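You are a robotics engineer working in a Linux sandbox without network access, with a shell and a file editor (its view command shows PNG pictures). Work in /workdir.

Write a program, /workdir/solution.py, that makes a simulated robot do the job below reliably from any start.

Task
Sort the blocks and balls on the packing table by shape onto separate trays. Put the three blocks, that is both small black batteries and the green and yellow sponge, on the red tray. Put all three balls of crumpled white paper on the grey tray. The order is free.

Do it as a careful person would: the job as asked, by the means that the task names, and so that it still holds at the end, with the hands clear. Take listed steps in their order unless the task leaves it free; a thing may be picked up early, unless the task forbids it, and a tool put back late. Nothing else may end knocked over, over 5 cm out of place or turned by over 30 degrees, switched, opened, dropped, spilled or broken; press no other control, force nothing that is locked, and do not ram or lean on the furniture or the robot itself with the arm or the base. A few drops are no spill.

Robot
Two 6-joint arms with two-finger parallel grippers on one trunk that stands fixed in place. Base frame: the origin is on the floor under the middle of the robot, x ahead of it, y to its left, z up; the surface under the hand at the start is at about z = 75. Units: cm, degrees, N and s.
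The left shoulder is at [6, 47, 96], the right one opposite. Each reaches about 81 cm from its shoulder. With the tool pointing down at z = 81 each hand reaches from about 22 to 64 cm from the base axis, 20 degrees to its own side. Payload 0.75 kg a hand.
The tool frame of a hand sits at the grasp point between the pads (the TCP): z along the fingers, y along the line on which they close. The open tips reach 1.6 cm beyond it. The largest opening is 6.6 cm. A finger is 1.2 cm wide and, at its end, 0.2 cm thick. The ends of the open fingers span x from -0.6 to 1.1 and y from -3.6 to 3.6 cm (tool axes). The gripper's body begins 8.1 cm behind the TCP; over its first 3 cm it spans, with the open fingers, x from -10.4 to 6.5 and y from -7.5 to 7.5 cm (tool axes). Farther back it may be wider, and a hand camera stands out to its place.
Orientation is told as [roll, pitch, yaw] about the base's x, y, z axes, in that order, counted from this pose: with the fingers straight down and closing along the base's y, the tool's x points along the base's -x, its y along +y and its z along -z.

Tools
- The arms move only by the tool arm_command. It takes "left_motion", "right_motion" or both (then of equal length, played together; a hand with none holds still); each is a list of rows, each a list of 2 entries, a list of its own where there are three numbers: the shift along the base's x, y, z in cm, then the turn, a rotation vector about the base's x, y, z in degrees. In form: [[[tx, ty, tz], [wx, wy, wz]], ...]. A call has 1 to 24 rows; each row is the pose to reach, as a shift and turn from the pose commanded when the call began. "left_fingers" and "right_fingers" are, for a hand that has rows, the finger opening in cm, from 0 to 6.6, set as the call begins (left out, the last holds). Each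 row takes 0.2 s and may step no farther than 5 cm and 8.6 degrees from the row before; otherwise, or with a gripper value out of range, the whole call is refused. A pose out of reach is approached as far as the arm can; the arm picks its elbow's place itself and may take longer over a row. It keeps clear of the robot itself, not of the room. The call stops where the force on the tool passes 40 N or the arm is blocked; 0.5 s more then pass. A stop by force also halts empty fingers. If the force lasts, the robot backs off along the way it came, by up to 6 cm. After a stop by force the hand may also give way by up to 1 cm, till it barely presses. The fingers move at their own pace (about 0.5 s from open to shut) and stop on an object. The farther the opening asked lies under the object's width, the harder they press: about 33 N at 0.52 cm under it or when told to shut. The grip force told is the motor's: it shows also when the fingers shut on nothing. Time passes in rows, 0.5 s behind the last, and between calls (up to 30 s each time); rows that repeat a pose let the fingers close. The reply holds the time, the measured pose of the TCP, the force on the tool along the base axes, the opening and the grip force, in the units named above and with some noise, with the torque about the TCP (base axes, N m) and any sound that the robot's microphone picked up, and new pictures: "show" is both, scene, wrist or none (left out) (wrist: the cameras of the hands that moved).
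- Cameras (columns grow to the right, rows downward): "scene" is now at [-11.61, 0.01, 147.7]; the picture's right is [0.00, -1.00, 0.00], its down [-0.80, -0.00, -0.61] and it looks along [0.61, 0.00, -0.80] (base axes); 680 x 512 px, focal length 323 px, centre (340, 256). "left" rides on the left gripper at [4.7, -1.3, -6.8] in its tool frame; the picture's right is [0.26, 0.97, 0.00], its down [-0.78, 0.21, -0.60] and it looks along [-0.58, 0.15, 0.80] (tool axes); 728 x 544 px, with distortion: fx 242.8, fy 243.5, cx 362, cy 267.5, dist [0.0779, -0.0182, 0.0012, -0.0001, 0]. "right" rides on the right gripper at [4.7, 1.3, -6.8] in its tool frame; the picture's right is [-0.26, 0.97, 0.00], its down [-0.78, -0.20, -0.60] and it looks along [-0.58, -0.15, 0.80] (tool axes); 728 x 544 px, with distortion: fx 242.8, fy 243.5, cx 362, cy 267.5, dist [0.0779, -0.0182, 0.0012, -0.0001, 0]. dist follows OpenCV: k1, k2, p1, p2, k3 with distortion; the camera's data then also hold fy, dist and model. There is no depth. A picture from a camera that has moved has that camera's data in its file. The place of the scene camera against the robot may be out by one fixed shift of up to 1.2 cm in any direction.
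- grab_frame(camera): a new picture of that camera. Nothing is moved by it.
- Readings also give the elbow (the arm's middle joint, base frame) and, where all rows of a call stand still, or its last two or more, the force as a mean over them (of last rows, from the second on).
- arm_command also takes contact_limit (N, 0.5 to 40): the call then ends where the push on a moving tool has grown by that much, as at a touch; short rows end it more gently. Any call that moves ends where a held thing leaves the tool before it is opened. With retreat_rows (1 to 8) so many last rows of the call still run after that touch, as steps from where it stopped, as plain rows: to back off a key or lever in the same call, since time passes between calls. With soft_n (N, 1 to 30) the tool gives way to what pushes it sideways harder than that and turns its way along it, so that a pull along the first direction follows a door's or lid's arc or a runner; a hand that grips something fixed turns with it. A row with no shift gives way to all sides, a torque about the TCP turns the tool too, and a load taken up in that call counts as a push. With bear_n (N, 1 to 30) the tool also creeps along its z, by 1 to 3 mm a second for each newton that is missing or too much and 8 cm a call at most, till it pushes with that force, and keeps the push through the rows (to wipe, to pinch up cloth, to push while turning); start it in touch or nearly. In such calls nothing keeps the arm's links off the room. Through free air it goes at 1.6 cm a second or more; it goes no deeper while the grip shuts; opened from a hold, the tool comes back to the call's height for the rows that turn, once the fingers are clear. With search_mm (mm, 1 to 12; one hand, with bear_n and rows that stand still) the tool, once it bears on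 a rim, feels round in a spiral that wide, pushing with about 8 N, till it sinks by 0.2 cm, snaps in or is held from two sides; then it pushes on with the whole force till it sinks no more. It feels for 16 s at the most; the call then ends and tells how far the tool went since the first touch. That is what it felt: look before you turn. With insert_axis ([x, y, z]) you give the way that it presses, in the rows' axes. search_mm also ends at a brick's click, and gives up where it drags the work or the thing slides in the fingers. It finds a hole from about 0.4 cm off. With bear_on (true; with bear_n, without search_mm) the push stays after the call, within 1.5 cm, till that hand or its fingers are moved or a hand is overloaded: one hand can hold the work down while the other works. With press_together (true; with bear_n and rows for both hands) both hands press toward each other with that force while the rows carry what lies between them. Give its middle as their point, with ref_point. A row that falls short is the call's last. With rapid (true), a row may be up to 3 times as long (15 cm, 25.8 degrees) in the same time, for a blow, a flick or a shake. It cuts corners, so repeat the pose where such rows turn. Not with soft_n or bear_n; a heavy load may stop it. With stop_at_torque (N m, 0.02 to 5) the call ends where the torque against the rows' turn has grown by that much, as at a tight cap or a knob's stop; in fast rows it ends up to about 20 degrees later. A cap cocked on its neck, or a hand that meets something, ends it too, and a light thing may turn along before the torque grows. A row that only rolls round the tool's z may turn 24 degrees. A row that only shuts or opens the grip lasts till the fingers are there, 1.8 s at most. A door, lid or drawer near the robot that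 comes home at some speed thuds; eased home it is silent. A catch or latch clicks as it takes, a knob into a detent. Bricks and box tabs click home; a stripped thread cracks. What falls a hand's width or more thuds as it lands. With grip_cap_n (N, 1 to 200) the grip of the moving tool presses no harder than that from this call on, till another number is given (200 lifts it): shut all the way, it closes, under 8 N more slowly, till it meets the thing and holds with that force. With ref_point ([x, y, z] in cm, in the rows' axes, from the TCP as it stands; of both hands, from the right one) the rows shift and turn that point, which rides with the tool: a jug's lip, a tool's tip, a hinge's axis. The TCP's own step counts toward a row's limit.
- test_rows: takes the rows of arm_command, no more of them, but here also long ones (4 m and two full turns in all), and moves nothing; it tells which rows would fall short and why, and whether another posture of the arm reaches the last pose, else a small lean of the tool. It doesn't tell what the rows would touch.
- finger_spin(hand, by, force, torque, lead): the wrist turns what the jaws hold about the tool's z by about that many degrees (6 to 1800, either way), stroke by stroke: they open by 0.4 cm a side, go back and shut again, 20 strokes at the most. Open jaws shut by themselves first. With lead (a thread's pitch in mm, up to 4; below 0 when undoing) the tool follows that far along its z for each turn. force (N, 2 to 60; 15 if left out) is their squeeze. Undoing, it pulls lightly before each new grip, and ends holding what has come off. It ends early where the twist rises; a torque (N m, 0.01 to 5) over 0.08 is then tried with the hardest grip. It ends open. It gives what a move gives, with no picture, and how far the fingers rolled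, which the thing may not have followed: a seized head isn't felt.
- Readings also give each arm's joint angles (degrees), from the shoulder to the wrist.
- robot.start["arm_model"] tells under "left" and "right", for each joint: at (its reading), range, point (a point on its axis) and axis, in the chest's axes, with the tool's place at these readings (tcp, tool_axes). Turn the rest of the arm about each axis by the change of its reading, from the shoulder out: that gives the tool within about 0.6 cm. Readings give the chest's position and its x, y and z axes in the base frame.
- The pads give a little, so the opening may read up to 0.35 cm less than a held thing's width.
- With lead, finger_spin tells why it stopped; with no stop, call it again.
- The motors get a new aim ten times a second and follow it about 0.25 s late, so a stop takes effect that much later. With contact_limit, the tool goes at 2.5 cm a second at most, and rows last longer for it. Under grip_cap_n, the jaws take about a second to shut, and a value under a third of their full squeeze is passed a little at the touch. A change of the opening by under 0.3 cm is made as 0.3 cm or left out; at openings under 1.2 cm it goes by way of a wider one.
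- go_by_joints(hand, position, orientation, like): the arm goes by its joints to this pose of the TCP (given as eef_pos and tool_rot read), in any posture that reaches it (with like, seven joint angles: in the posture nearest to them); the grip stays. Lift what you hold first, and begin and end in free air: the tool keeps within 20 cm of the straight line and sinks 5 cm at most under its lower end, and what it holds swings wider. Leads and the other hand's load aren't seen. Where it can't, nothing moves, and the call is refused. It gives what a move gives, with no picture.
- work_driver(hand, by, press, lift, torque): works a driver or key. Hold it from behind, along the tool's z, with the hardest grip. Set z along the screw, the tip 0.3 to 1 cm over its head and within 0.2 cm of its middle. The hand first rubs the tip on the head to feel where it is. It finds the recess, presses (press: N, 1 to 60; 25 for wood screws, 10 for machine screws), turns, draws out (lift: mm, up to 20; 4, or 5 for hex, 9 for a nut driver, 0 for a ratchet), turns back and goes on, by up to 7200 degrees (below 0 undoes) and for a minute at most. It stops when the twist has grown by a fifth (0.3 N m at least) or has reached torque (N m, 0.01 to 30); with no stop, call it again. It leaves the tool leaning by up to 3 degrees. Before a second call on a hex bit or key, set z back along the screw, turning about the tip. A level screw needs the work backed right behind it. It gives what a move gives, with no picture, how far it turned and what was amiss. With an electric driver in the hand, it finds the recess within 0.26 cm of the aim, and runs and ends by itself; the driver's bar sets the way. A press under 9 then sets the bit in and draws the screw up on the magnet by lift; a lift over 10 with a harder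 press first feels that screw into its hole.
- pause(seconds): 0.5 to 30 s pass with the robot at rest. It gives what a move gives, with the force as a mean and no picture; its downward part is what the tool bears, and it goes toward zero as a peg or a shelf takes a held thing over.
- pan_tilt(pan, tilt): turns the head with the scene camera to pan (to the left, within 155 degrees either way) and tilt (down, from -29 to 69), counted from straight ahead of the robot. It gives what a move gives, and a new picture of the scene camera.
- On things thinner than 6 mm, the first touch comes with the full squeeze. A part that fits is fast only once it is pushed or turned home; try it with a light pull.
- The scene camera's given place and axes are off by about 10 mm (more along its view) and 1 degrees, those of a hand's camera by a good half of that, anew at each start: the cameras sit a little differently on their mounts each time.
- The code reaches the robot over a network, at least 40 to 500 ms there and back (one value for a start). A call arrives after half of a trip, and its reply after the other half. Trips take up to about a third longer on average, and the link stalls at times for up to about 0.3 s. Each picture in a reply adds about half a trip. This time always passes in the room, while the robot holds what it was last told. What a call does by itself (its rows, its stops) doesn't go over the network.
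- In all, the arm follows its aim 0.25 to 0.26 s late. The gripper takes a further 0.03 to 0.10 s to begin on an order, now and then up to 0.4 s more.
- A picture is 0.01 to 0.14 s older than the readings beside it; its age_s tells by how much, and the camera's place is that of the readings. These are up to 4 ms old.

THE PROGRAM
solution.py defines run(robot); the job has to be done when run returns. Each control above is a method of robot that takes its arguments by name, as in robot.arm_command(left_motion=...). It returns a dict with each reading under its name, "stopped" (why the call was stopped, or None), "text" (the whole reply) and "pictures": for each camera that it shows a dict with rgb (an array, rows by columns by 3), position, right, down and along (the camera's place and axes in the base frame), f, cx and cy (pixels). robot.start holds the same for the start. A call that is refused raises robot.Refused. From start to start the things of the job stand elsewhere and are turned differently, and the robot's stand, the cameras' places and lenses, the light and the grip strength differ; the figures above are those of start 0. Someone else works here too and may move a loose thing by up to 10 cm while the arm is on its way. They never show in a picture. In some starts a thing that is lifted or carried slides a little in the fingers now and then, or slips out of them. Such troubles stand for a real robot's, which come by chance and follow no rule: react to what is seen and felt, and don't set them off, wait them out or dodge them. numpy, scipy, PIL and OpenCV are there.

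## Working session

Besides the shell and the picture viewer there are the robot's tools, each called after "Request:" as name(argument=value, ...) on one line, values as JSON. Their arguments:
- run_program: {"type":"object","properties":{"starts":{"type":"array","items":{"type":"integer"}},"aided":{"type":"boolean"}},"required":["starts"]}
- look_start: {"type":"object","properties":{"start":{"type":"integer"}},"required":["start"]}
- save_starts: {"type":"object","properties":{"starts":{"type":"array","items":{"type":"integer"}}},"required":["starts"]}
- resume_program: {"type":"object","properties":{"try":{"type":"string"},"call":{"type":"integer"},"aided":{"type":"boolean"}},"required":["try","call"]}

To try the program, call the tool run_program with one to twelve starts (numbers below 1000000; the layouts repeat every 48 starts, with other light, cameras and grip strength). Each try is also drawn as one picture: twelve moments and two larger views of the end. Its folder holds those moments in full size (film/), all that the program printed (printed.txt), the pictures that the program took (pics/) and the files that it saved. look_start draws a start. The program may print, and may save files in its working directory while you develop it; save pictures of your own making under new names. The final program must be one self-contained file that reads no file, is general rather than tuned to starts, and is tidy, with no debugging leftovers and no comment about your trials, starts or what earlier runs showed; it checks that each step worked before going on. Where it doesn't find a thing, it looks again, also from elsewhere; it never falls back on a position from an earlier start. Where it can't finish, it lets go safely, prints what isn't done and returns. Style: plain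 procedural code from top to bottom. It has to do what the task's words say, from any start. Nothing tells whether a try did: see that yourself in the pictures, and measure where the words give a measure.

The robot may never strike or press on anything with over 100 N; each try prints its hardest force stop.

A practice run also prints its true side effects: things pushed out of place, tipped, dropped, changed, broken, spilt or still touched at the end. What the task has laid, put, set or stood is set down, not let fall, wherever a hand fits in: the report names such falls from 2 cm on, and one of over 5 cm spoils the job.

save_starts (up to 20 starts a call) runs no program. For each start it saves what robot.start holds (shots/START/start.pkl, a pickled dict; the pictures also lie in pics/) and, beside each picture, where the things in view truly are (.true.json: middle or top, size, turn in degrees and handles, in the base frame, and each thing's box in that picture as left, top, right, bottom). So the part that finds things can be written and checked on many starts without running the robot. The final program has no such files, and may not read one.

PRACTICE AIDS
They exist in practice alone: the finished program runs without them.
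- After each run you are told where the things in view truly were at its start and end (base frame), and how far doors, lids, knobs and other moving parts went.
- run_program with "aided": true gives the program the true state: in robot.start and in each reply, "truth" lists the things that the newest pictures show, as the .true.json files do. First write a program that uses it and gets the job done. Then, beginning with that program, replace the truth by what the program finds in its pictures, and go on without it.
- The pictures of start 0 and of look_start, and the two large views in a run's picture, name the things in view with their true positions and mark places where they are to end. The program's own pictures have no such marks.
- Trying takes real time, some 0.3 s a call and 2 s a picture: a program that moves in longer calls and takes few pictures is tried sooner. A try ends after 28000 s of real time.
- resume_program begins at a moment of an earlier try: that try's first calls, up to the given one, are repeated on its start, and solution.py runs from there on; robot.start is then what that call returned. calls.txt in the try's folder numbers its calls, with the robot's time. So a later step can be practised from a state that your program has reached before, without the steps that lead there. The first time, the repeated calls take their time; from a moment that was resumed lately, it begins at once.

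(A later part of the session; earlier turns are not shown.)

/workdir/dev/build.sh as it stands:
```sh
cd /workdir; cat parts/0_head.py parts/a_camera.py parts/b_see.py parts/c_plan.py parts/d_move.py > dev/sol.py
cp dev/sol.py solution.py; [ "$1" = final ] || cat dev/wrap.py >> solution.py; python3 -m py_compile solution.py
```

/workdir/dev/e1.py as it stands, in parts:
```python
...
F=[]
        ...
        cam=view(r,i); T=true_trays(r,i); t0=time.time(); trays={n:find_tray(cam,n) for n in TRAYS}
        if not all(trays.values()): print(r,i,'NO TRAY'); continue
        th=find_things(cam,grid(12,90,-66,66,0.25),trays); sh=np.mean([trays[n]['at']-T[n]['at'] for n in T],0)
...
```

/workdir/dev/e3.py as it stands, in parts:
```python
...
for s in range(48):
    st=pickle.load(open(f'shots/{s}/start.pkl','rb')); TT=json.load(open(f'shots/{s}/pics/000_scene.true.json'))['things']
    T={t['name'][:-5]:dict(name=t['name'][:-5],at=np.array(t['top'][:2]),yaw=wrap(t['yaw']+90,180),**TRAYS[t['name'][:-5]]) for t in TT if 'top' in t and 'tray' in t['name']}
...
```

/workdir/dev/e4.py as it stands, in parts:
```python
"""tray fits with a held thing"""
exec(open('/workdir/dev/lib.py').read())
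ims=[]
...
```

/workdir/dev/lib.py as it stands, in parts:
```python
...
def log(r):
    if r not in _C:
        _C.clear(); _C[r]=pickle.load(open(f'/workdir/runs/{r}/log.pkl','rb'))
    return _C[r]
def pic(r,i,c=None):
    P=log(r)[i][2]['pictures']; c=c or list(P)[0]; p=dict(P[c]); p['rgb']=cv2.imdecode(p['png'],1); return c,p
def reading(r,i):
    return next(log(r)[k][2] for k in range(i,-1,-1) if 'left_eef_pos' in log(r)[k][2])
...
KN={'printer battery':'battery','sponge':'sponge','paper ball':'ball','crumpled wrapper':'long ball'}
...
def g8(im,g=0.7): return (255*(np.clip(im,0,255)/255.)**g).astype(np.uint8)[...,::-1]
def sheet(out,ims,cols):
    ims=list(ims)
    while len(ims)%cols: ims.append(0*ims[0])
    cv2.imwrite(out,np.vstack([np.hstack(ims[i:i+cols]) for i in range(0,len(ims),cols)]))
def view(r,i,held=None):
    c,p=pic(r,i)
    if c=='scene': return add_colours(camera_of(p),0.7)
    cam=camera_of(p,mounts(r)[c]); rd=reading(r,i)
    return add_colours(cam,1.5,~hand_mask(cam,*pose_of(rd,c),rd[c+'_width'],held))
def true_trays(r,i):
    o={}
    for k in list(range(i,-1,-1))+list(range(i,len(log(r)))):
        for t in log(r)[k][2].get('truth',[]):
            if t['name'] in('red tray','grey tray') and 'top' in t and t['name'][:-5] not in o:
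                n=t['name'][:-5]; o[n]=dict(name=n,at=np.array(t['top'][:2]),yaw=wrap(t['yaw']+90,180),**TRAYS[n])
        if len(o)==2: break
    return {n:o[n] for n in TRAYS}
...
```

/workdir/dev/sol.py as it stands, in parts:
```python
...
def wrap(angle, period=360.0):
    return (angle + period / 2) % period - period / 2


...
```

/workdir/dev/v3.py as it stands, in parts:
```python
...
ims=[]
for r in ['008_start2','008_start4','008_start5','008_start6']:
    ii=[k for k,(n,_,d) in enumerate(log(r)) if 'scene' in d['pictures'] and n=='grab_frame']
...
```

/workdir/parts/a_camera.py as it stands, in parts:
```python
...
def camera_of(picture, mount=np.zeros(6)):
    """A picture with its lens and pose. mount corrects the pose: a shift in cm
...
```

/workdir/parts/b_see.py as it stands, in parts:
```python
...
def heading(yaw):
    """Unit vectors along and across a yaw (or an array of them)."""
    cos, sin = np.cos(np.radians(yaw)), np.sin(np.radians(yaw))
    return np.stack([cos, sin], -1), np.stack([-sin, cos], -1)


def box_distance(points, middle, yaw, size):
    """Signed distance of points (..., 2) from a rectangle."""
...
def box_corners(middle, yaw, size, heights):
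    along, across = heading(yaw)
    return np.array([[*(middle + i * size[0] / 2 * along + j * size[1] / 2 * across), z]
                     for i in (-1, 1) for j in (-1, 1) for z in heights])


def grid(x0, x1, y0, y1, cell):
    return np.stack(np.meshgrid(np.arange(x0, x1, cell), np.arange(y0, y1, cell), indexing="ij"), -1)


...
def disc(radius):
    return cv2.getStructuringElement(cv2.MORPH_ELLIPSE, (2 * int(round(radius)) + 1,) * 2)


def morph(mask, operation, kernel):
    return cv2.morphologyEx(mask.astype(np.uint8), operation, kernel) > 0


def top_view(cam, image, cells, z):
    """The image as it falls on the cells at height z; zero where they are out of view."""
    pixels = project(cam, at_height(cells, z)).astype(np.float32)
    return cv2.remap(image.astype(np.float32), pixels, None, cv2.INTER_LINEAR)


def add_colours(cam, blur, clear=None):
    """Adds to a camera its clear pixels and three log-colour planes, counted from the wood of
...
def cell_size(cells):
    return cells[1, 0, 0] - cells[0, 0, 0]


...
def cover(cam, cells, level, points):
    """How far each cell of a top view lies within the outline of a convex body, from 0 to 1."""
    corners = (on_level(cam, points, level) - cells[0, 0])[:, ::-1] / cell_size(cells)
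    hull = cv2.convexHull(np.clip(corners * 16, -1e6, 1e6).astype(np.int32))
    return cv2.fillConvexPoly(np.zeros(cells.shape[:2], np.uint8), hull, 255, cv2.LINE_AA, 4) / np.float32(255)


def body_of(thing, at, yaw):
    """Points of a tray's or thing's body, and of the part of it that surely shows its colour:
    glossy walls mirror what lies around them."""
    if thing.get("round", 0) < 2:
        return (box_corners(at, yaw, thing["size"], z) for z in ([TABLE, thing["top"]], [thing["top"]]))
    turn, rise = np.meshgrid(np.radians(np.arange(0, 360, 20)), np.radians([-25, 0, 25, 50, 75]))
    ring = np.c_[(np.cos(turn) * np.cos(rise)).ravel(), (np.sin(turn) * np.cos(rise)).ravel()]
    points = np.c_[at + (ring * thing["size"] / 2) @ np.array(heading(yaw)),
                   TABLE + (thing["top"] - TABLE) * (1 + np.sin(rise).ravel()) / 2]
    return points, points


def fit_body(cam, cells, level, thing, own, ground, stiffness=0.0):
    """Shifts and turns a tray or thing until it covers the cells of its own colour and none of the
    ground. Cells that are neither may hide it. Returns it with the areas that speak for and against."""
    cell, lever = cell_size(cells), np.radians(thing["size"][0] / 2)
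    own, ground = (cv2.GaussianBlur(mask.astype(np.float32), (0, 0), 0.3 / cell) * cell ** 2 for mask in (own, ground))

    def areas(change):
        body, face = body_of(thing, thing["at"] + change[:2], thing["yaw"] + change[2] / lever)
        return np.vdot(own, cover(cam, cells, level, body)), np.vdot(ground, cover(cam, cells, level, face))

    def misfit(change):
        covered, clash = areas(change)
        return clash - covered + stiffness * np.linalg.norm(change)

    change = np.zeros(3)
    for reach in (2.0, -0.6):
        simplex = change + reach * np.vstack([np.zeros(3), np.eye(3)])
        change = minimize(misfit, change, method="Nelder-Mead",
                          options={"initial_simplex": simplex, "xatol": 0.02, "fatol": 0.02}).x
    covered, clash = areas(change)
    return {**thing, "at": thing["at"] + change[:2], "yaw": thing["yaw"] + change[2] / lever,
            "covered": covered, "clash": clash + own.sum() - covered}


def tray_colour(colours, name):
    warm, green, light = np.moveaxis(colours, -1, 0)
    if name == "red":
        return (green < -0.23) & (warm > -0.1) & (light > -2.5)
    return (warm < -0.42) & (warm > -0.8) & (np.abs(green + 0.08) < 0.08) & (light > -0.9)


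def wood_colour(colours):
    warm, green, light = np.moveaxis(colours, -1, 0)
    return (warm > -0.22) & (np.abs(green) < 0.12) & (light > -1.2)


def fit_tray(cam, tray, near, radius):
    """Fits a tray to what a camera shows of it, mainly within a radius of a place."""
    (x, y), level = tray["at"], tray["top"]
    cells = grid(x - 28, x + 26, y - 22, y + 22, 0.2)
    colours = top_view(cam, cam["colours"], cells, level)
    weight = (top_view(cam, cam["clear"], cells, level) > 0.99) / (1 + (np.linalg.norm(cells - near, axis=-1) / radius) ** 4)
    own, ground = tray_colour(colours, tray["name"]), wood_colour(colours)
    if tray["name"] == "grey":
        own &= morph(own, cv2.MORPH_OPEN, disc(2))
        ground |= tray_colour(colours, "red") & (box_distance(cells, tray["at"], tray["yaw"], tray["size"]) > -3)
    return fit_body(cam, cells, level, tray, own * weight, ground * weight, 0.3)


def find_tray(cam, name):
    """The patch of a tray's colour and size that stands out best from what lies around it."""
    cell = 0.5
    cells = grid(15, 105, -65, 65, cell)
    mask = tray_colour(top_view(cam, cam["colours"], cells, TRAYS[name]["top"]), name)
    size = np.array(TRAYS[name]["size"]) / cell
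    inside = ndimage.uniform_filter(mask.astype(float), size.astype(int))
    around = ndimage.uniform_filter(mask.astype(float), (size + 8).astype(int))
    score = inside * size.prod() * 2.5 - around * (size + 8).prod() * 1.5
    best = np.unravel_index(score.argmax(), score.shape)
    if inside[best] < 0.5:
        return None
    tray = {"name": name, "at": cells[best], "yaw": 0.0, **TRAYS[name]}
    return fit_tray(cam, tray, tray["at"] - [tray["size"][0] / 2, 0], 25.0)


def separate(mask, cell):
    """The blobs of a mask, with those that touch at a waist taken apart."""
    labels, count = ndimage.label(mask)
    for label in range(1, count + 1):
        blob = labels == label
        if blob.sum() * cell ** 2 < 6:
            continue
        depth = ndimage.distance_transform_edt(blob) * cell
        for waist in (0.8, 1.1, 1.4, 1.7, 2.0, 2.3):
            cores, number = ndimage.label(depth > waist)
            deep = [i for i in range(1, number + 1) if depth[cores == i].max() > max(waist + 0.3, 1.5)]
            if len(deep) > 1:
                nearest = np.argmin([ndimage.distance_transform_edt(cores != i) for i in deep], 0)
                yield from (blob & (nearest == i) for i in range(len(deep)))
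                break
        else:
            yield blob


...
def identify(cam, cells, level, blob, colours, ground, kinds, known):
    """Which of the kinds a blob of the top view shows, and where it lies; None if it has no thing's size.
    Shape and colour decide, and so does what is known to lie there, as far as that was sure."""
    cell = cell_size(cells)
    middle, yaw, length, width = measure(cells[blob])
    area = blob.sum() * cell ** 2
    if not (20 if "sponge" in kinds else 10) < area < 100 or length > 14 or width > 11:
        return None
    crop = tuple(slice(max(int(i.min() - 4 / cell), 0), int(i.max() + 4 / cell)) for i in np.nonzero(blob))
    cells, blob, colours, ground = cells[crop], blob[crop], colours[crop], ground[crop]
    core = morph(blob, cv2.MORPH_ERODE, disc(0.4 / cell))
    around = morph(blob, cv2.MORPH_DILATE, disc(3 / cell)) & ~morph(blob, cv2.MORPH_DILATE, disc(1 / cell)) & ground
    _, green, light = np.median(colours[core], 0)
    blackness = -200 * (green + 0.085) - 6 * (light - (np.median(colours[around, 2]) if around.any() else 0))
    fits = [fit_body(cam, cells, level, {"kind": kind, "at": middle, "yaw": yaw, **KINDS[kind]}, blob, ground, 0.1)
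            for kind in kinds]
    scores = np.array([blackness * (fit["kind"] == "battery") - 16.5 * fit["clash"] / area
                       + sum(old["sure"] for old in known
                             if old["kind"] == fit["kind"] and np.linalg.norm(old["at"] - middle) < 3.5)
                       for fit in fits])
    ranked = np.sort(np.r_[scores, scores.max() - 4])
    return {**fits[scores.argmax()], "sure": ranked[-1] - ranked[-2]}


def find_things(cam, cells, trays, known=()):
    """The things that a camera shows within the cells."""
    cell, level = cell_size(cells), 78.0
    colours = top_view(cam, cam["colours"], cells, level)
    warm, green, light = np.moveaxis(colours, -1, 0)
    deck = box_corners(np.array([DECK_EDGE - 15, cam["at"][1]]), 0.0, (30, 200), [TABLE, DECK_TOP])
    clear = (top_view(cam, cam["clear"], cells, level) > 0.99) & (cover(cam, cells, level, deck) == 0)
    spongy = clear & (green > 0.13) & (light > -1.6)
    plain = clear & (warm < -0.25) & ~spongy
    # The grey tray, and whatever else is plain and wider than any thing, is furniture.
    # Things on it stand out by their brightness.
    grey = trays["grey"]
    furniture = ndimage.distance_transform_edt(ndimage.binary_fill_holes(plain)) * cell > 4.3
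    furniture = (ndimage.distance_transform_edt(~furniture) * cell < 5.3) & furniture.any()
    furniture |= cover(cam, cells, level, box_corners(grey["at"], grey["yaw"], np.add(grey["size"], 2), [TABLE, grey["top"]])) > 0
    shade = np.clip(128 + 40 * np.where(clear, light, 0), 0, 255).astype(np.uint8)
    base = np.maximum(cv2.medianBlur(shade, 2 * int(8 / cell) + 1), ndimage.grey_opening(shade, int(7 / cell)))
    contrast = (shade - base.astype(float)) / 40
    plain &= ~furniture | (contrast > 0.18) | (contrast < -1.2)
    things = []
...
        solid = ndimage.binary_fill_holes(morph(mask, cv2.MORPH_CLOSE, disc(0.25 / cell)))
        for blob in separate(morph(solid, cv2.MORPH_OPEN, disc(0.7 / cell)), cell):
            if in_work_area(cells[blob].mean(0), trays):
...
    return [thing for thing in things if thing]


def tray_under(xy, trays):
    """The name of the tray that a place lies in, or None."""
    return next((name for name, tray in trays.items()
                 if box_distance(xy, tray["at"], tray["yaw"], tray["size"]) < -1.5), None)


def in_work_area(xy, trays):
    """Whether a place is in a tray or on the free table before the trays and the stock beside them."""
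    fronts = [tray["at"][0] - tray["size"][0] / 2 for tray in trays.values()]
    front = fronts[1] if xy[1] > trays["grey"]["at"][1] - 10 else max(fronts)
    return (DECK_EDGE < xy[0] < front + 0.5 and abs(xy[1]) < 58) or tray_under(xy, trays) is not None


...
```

View /tmp/a.png

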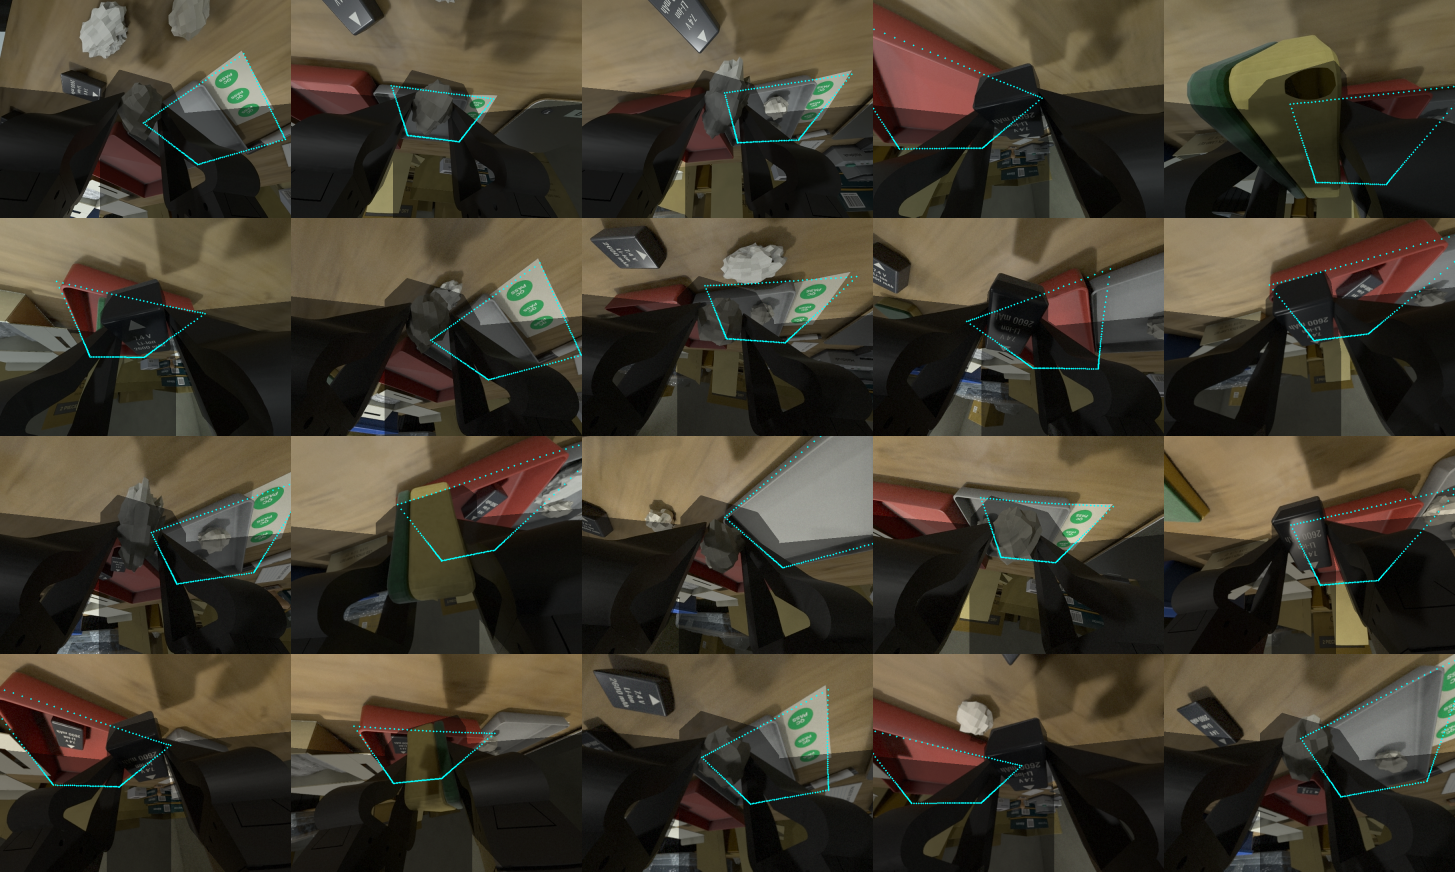

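```bash
cd /workdir; cat > /tmp/v.py <<'EOF'
exec(open('/workdir/dev/lib.py').read())
ims=[]
def tile(cam,T,tag,cell=0.15):
    c=(T['grey']['at']+T['red']['at'])/2; x=min(T['grey']['at'][0]-12,T['red']['at'][0]-17)
    cells=grid(x-7,x+15,c[1]-26,c[1]+27,cell); col=top_view(cam,cam['colours'],cells,78.)
    im=g8(top_view(cam,cam['rgb'],cells,78.)); m=np.zeros_like(im); m[wood_colour(col)]=(0,90,130); m[tray_colour(col,'red')]=(0,0,255); m[tray_colour(col,'grey')]=(200,200,200); m[top_view(cam,cam['clear'],cells,78.)<.99]//=4
    o=np.hstack([im[::-1,::-1],m[::-1,::-1]]).copy(); cv2.putText(o,tag,(3,12),0,0.4,(0,255,255),1); return o
for s in (1,7,9,13,20,27):
    st=pickle.load(open(f'shots/{s}/start.pkl','rb')); TT=json.load(open(f'shots/{s}/pics/000_scene.true.json'))['things']
    T={t['name'][:-5]:dict(at=np.array(t['top'][:2])) for t in TT if 'top' in t and 'tray' in t['name']}
    ims.append(tile(add_colours(camera_of(st['pictures']['scene']),0.7),T,str(s)))
for r,i in (('008_start2',9),('008_start4',8),('008_start5',8),('008_start6',8),('008_start2',16),('008_start5',15)):
    ims.append(tile(view(r,i),true_trays(r,i),f'{r}:{i}'))
sheet('/tmp/a.png',[cv2.resize(i,ims[0].shape[1::-1]) for i in ims],2)
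EOF
python3 /tmp/v.py
```

```text
(no output)
```

View /tmp/a.png

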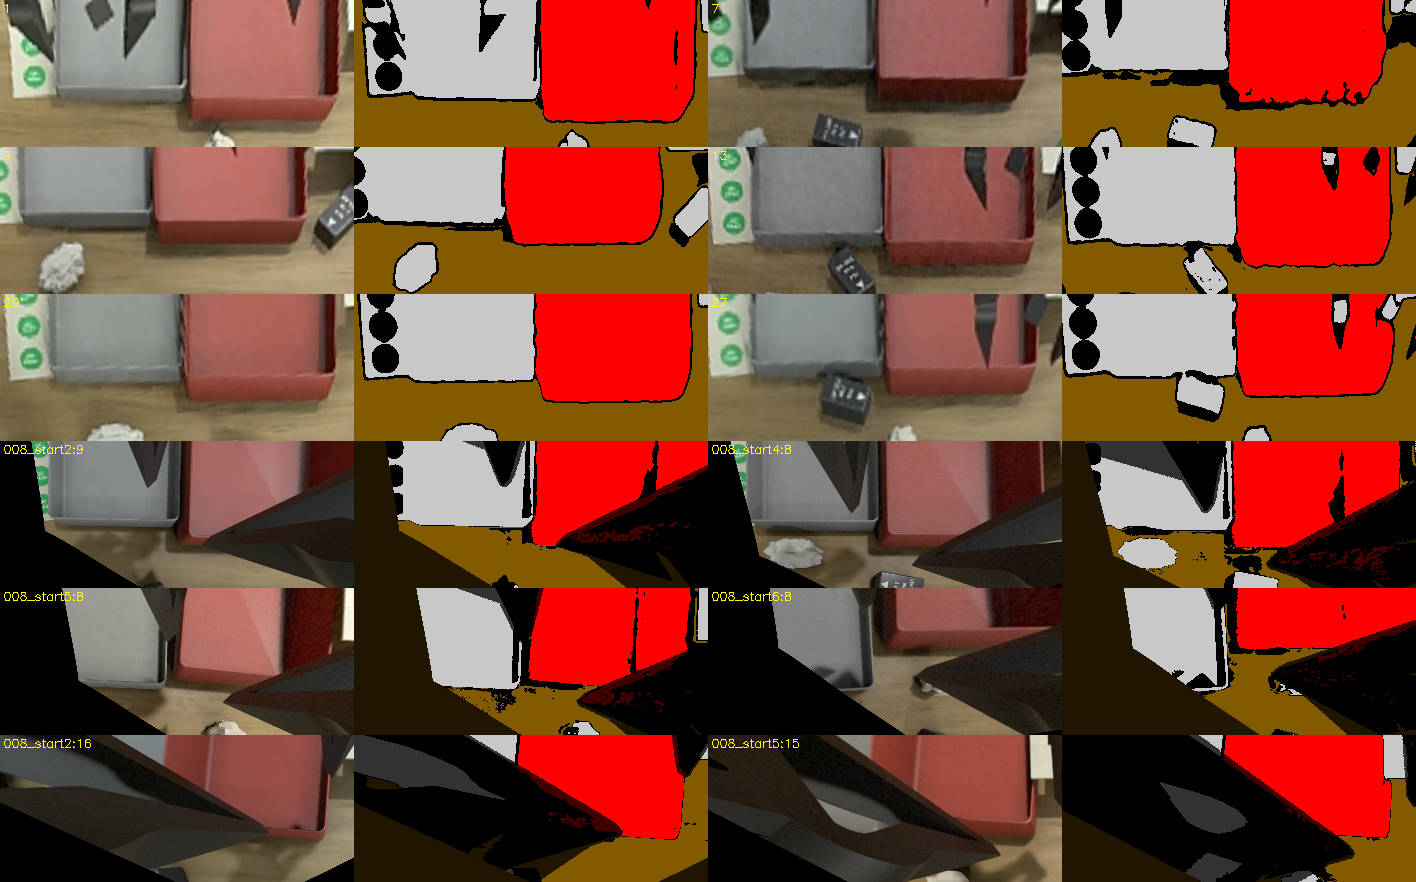

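```bash
cd /workdir; python3 - <<'EOF'
s=open('parts/b_see.py').read()
old=s[s.index("def body_of("):s.index("def tray_colour(")]
new='''def body_of(thing, at, yaw):
    """Points of a tray's or thing's body, and of its upper face."""
    if thing.get("round", 0) < 2:
        return (box_corners(at, yaw, thing["size"], z) for z in ([TABLE, thing["top"]], [thing["top"]]))
    turn, rise = np.meshgrid(np.radians(np.arange(0, 360, 20)), np.radians([-25, 0, 25, 50, 75]))
    ring = np.c_[(np.cos(turn) * np.cos(rise)).ravel(), (np.sin(turn) * np.cos(rise)).ravel()]
    points = np.c_[at + (ring * thing["size"] / 2) @ np.array(heading(yaw)),
                   TABLE + (thing["top"] - TABLE) * (1 + np.sin(rise).ravel()) / 2]
    return points, points


def fit_body(cam, cells, level, thing, own, ground, stiffness, walls):
    """Shifts and turns a tray or thing until it covers the cells of its own colour and none of the ground.
    Cells that are neither may hide it. walls tells how much these two count on its walls, which may
    mirror the ground. Returns it with the areas that speak for and against it."""
    cell, lever = cell_size(cells), np.radians(thing["size"][0] / 2)
    masks = [cv2.GaussianBlur(mask.astype(np.float32), (0, 0), 0.3 / cell) * cell ** 2 for mask in (own, ground)]

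    def areas(change):
        body, face = (cover(cam, cells, level, points)
                      for points in body_of(thing, thing["at"] + change[:2], thing["yaw"] + change[2] / lever))
        return [share * np.vdot(mask, body) + (1 - share) * np.vdot(mask, face) for mask, share in zip(masks, walls)]

    def misfit(change):
        covered, clash = areas(change)
        return clash - covered + stiffness * np.linalg.norm(change)

    change = np.zeros(3)
    for reach in (2.0, -0.6):
        simplex = change + reach * np.vstack([np.zeros(3), np.eye(3)])
        change = minimize(misfit, change, method="Nelder-Mead",
                          options={"initial_simplex": simplex, "xatol": 0.02, "fatol": 0.02}).x
    covered, clash = areas(change)
    return {**thing, "at": thing["at"] + change[:2], "yaw": thing["yaw"] + change[2] / lever,
            "covered": covered, "clash": clash + masks[0].sum() - covered}


'''
s=s.replace(old,new)
old=s[s.index("def fit_tray("):s.index("def find_tray(")]
new='''def fit_tray(cam, tray, near, radius):
    """Fits a tray to what a camera shows of it, mainly within a radius of a place."""
    (x, y), level = tray["at"], tray["top"]
    cells = grid(x - 28, x + 26, y - 22, y + 22, 0.2)
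    colours = top_view(cam, cam["colours"], cells, level)
    clear = top_view(cam, cam["clear"], cells, level) > 0.99
    weight = clear / (1 + (np.linalg.norm(cells - near, axis=-1) / radius) ** 4)
    own, ground = tray_colour(colours, tray["name"]) & clear, wood_colour(colours)
    if tray["name"] == "grey":
        depth = -box_distance(cells, tray["at"], tray["yaw"], tray["size"])
        if (own & (depth > 3)).any():
            own &= colours[..., 2] < np.median(colours[own & (depth > 3), 2]) + 0.25
        own = morph(own, cv2.MORPH_OPEN, disc(2))
        ground |= (np.abs(colours[..., 1] + 0.03) > 0.2) & (colours[..., 2] > -1.2) & (depth < 3)
    return fit_body(cam, cells, level, tray, own * weight, ground * weight, 0.3, (0.7, 0.7))


'''
s=s.replace(old,new)
s=s.replace("blob, ground, 0.1)\n            for kind","blob, ground, 0.1, (1, 0))\n            for kind")
s=s.replace("tray[\"at\"] - [tray[\"size\"][0] / 2, 0], 25.0)","tray[\"at\"] - [tray[\"size\"][0] / 2, 0], RAD)")
open('parts/b_see.py','w').write(s)
EOF
cat > dev/e5.py <<'EOF'
"""scene tray fits on shots: front-middle error against the things' error"""
exec(open('/workdir/dev/lib.py').read())
import os
C=pickle.load(open('/tmp/e5.pkl','rb')) if os.path.exists('/tmp/e5.pkl') else {}
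def front(t): return t['at']-heading(t['yaw'])[0]*t['size'][0]/2
for RAD in map(float,sys.argv[1:]):
  R=[]
  for s in range(48):
    st=pickle.load(open(f'shots/{s}/start.pkl','rb')); TT=json.load(open(f'shots/{s}/pics/000_scene.true.json'))['things']
    T={t['name'][:-5]:dict(name=t['name'][:-5],at=np.array(t['top'][:2]),yaw=wrap(t['yaw']+90,180),**TRAYS[t['name'][:-5]]) for t in TT if 'top' in t and 'tray' in t['name']}
    T={n:T[n] for n in TRAYS}; cam=add_colours(camera_of(st['pictures']['scene']),0.7); F={n:find_tray(cam,n) for n in TRAYS}
    if not all(F.values()): continue
    if s not in C:
        th=find_things(cam,grid(12,90,-66,66,0.25),F); E=[]
        for t in TT:
            if t['name'] in KN:
                q=np.array(t['centre'][:2]); m=min(th,key=lambda a:np.linalg.norm(a['at']-q))
                if np.linalg.norm(m['at']-q)<5 and m['kind']==KN[t['name']]: E.append(m['at']-q)
        C[s]=np.median(E,0)
    R.append([s,*(front(F['red'])-front(T['red'])-C[s]),F['red']['yaw']-T['red']['yaw'],*(front(F['grey'])-front(T['grey'])-C[s]),F['grey']['yaw']-T['grey']['yaw']])
  R=np.array(R); print(RAD,len(R),'mean',R.mean(0)[1:],'std',R.std(0)[1:],'max',np.abs(R).max(0)[1:],R[np.abs(R).argmax(0)[1:],0],'red-grey std',(R[:,1:4]-R[:,4:]).std(0))
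pickle.dump(C,open('/tmp/e5.pkl','wb'))
EOF
python3 dev/e5.py 25 16 12
```

```text
25.0 47 mean [ 0.28  0.43 -0.13  0.74  3.91 -1.04] std [ 0.42  0.35  0.86  2.75 13.75  1.11] max [ 1.05  1.26  2.31 18.87 51.64  3.27] [18.  8.  5. 24. 24. 37.] red-grey std [ 2.72 13.72  1.16]
16.0 47 mean [ 0.33  0.4   0.2   0.86  3.9  -1.02] std [ 0.35  0.37  0.79  2.69 13.77  1.29] max [ 0.95  1.34  2.27 18.85 51.7   3.48] [45.  8. 46. 24. 24. 27.] red-grey std [ 2.67 13.78  1.39]
12.0 47 mean [ 0.33  0.39  0.33  0.88  3.92 -1.15] std [ 0.36  0.37  0.91  2.66 13.78  1.82] max [ 0.98  1.33  2.6  18.67 51.74 10.  ] [45.  8. 11. 24. 24. 27.] red-grey std [ 2.64 13.8   2.  ]
```

```bash
cd /workdir; python3 - <<'EOF'
s=open('parts/b_see.py').read()
old=s[s.index("def find_tray("):s.index("def separate(")]
new='''def find_trays(cam):
    """Both trays, or None. Each is the patch of its colour and size that stands out best from what
    lies around it; the grey one is sought beside the red one, away from the grey scale."""
    cell, trays = 0.5, {}
    cells = grid(15, 105, -65, 65, cell)
    for name, tray in TRAYS.items():
        mask = tray_colour(top_view(cam, cam["colours"], cells, tray["top"]), name).astype(float)
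        size = np.array(tray["size"]) / cell
        inside, around = (ndimage.uniform_filter(mask, window.astype(int)) for window in (size, size + 8))
        score = inside * size.prod() * 2.5 - around * (size + 8).prod() * 1.5
        if trays:
            score[np.linalg.norm(cells - trays["red"]["at"], axis=-1) > 38] = -np.inf
        best = np.unravel_index(score.argmax(), score.shape)
        if inside[best] < 0.5:
            return None
        trays[name] = fit_tray(cam, {"name": name, "at": cells[best], "yaw": 0.0, **tray},
                               cells[best] - [tray["size"][0] / 2, 0], RAD)
    return trays


'''
s=s.replace(old,new)
open('parts/b_see.py','w').write(s)
s=open('dev/e5.py').read()
s=s.replace("F={n:find_tray(cam,n) for n in TRAYS}","F=find_trays(cam)").replace("if not all(F.values()): continue","if not F: continue")
open('dev/e5.py','w').write(s)
for f in ('dev/e1.py','dev/v4.py'):
    s=open(f).read().replace("{n:find_tray(cam,n) for n in TRAYS}","find_trays(cam)").replace("if not all(trays.values())","if not trays"); open(f,'w').write(s)
EOF
python3 dev/e5.py 25 18
```

```text
25.0 47 mean [ 0.28  0.43 -0.13  0.23  0.78 -1.1 ] std [0.42 0.35 0.86 0.59 0.36 1.05] max [1.05 1.26 2.31 1.45 1.48 3.27] [18.  8.  5. 18. 21. 37.] red-grey std [0.49 0.51 1.04]
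18.0 47 mean [ 0.33  0.41  0.1   0.37  0.76 -0.98] std [0.37 0.36 0.79 0.44 0.37 1.15] max [0.99 1.31 2.22 1.39 1.39 3.11] [45.  8.  5. 18.  9. 14.] red-grey std [0.41 0.5  1.16]
```

```bash
cd /workdir; sed -i 's/, 0\], RAD)/, 0], 18.0)/' parts/b_see.py; cat > /tmp/w.py <<'EOF'
exec(open('/workdir/dev/lib.py').read())
for r in ['008_start2','008_start4','008_start5','008_start6']:
    ii=[k for k,(n,_,d) in enumerate(log(r)) if n=='grab_frame' and 'scene' not in d['pictures']][:4]
    for i in ii:
        c=pic(r,i)[0]; cam=view(r,i); T=true_trays(r,i); o=[]
        for n in ('red','grey')[:1+(c=='left')]:
            tr=T[n]; side=HANDS[c] if n=='red' else -1
            def corner(t): a,b=heading(t['yaw']); return t['at']-a*t['size'][0]/2+side*b*t['size'][1]/2
            for d in ([2.5,-2.5,2],[-2.5,2.5,-2]):
                t0={**tr,'at':tr['at']+d[:2],'yaw':tr['yaw']+d[2]}
                f=fit_tray(cam,t0,corner(t0),10.); f=fit_tray(cam,f,corner(f),10.)
                o.append(f"{n} {(corner(f)-corner(tr)).round(1)} y{f['yaw']-tr['yaw']:.1f} c{f['covered']:.0f}/{f['clash']:.0f}")
        print(r[-1],c[0],round(reading(r,i)[c+'_eef_pos'][2]),*o)
EOF
python3 /tmp/w.py
```

```text
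2 l 93 red [0.2 0.1] y-0.5 c100/4 red [0.  0.1] y0.6 c98/4 grey [ 0.1 -0.6] y-1.7 c91/7 grey [ 0.1 -0.4] y-1.7 c93/7
2 l 87 red [0.3 0.6] y-2.4 c97/3 red [0.  0.6] y-0.4 c95/3 grey [-0.3 -0.6] y-2.8 c71/4 grey [-0.4 -0.3] y-3.5 c73/4
2 r 93 red [-0.6  0.1] y-5.0 c108/5 red [-0.6  0.2] y-5.1 c108/5
2 r 87 red [-0.5  0.3] y-6.0 c101/4 red [-0.5  0.2] y-5.0 c101/5
4 l 93 red [-0.7  1.3] y1.0 c109/3 red [-0.9  1.3] y2.0 c108/3 grey [-0.2  0.8] y-0.6 c78/17 grey [-0.2  0.8] y-0.5 c78/17
4 l 86 red [-1.6  1.4] y2.8 c103/3 red [-1.5  1.5] y1.5 c105/3 grey [-0.3  0.8] y-0.5 c49/21 grey [-0.3  0.8] y-0.6 c49/21
4 r 93 red [-0.3  0.5] y1.5 c122/7 red [-0.2  0.5] y2.0 c120/7
4 r 87 red [-0.4  0.4] y0.1 c115/7 red [-0.3  0.2] y3.0 c116/7
5 l 93 red [-0.2  1.2] y1.9 c108/3 red [-0.   1.5] y0.2 c101/3 grey [0.7 1.8] y-2.7 c103/3 grey [0.8 1.7] y-0.6 c105/3
5 l 86 red [-0.8  0.9] y0.1 c108/4 red [-0.4  2.4] y-1.7 c94/4 grey [-0.2  1.7] y-7.5 c84/2 grey [0.2 1.4] y-3.4 c86/2
5 r 93 red [-0.4  0.2] y-0.3 c110/6 red [-0.4  0.2] y0.4 c110/6
5 r 87 red [-0.5  0.2] y-1.7 c114/7 red [-0.4 -0.1] y2.1 c113/8
6 l 93 red [-0.7  0.9] y2.9 c122/5 red [-0.7  1. ] y3.0 c121/5 grey [-0.3  0.4] y2.8 c83/2 grey [-0.3  0.5] y4.4 c84/2
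6 l 86 red [-0.7  2.1] y-0.0 c115/8 red [-0.5  2.1] y0.7 c118/8 grey [0.6 1.2] y-2.2 c74/1 grey [0.4 0.7] y5.0 c69/0
6 r 93 red [-0.3  0.9] y-6.5 c78/4 red [-0.4  1.1] y-7.2 c81/4
6 r 86 red [-0.3  0.4] y-6.8 c81/4 red [-0.2  0.5] y-6.5 c82/4
```

```bash
cd /workdir; python3 - <<'EOF'
s=open('parts/b_see.py').read()
old=s[s.index("    # The grey tray, and whatever else is plain"):s.index("def tray_under(")]
new='''    # The grey tray, and whatever else is plain and wider than any thing, is furniture.
    # Things on it or beside it stand out by their brightness.
    grey = trays["grey"]
    furniture = ndimage.distance_transform_edt(ndimage.binary_fill_holes(plain)) * cell > 4.3
    furniture = (ndimage.distance_transform_edt(~furniture) * cell < 5.3) & furniture.any()
    furniture |= cover(cam, cells, level, box_corners(grey["at"], grey["yaw"], np.add(grey["size"], 2), [TABLE, level])) > 0
    shade = np.clip(128 + 40 * np.where(clear, light, 0), 0, 255).astype(np.uint8)
    base = np.maximum(cv2.medianBlur(shade, 2 * int(8 / cell) + 1), ndimage.grey_opening(shade, int(7 / cell)))
    contrast = (shade - base.astype(float)) / 40
    plain &= ~furniture | (contrast > 0.18) | (contrast < -1.2)
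    things = []
    for mask, kinds in ((spongy, ["sponge"]), (plain, ["battery", "long ball", "ball"])):
        solid = ndimage.binary_fill_holes(morph(mask, cv2.MORPH_CLOSE, disc(0.25 / cell)))
        for blob in separate(morph(solid, cv2.MORPH_OPEN, disc(0.7 / cell)), cell):
            place = cells[blob].mean(0)
            distinct = tray_under(place, trays) and (mask is spongy or np.percentile(np.abs(contrast[blob]), 80) > 0.38)
            if in_work_area(place, trays) and (furniture[blob].mean() < 0.6 or distinct):
                things.append(identify(cam, cells, level, blob, colours, clear & ~solid, kinds, known))
    return [thing for thing in things if thing]


'''
s=s.replace(old,new)
s=s.replace('''    if tray["name"] == "grey":
        depth = -box_distance(cells, tray["at"], tray["yaw"], tray["size"])
        if (own''','''    depth = -box_distance(cells, tray["at"], tray["yaw"], tray["size"])
    if tray["name"] == "red":
        ground |= tray_colour(colours, "grey") & (depth < 3) & (colours[..., 2] < 0.4)
    else:
        if (own''')
open('parts/b_see.py','w').write(s)
EOF
python3 /tmp/w.py | cut -c1-75; python3 dev/e1.py 008_start2 008_start4 008_start5 008_start6;  python3 dev/e2.py 008_start2 008_start4 008_start5 008_start6 | tr '|' '\n' | grep -E 'EXTRA|MISS|->|start' | sed -E 's/ (bal|lon|bat|spo) [-0-9.,]+//' | tr '\n' '|'; python3 dev/v4.py 4 008_start4:25 008_start4:145 008_start5:127 008_start4:180
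```

```text
2 l 93 red [0.4 0.1] y-2.5 c102/6 red [0.3 0.1] y-2.5 c101/6 grey [ 0.1 -0.
2 l 87 red [0.5 0.5] y-6.1 c99/6 red [0.4 0.4] y-3.8 c99/6 grey [-0.3 -0.6]
2 r 93 red [-0.6  0.1] y-5.0 c108/5 red [-0.6  0.2] y-5.1 c108/5
2 r 87 red [-0.6  0.3] y-6.6 c101/4 red [-0.5  0.2] y-5.1 c101/5
4 l 93 red [-0.6  1.2] y-0.8 c110/5 red [-0.5  1.1] y-0.1 c111/5 grey [-0.2
4 l 86 red [-1.2  1.4] y-2.1 c108/6 red [-1.2  1.4] y-2.3 c106/6 grey [-0.3
4 r 93 red [-0.2  0.5] y1.5 c121/7 red [-0.2  0.4] y2.1 c120/7
4 r 87 red [-0.4  0.3] y-0.0 c115/7 red [-0.3  0.2] y2.3 c115/7
5 l 93 red [-0.2  1.2] y1.6 c109/3 red [-0.3  1.3] y1.6 c107/3 grey [0.7 1.
5 l 86 red [-0.9  0.8] y1.0 c108/4 red [-0.9  0.9] y1.3 c107/4 grey [-0.2  
5 r 93 red [-0.4  0.2] y-0.4 c110/7 red [-0.4  0.2] y0.2 c110/7
5 r 87 red [-0.5  0.2] y-2.0 c114/8 red [-0.4  0. ] y0.2 c114/8
6 l 93 red [-0.7  1. ] y3.0 c121/5 red [-0.6  1.1] y2.6 c120/6 grey [-0.3  
6 l 86 red [-0.7  1.6] y2.2 c116/8 red [-0.7  1.7] y1.0 c122/8 grey [0.6 1.
6 r 93 red [-0.3  1. ] y-6.7 c79/4 red [-0.3  1.1] y-6.8 c80/4
6 r 86 red [-0.3  0.4] y-6.4 c81/4 red [-0.2  0.5] y-6.4 c82/4
008_start2 5 red [1.3 2.8] 1.4 grey [1.  3.1] 0.7 things-trays [-0.3 -1.4] [0.4 0.2] 0.7s
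    192 sponge[46. -9.] e[ 2. -1.] y0
    223 sponge[ 51. -13.] e[ 2. -1.] y30
008_start4 4 red [-0.6  2. ] -0.5 grey [-1.1  2.3] 1.2 things-trays [ 0.4 -0.2] [0.2 0.5] 0.7s
    248 MISS battery[54. -7. 77.] MISS sponge[55. -6. 82.] EXTRA sponge[59. -4.]
008_start5 4 red [-1.  -0.9] -1.0 grey [-0.4 -1.2] -2.1 things-trays [-0.1  0.3] [0.4 0.6] 0.9s
    249 sponge[64. -7.] e[ 1. -0.] y20
008_start6 4 red [-0.2 -1.8] -0.9 grey [-0.1 -1.5] -2.3 things-trays [-0.5 -0.2] [0.2 0.2] 0.8s
    218 MISS battery[63. -9. 77.] MISS sponge[64. -9. 82.] EXTRA sponge[ 69. -12.]
 60l z88 long ball[30. 19.]->ball d11 | 008_start2 0.1s| 25l z82 EXTRA long ball[22. -3.] d10 | 101l z89 ball[58. 26.]->battery d11 EXTRA battery[56. 20.] d10 | 143r z87 EXTRA battery[ 23. -18.] d13 | 145r z81 EXTRA battery[ 24. -20.] d10 | 183l z82 ball[58. 26.]->long ball d11 | 008_start4 0.1s| 125r z88 EXTRA battery[25. -5.] d11 | 127r z81 EXTRA battery[24. -3.] d8 | 008_start5 0.1s| 63r z88 long ball[23. 18.]->battery d12 | 008_start6 0.1s|
```

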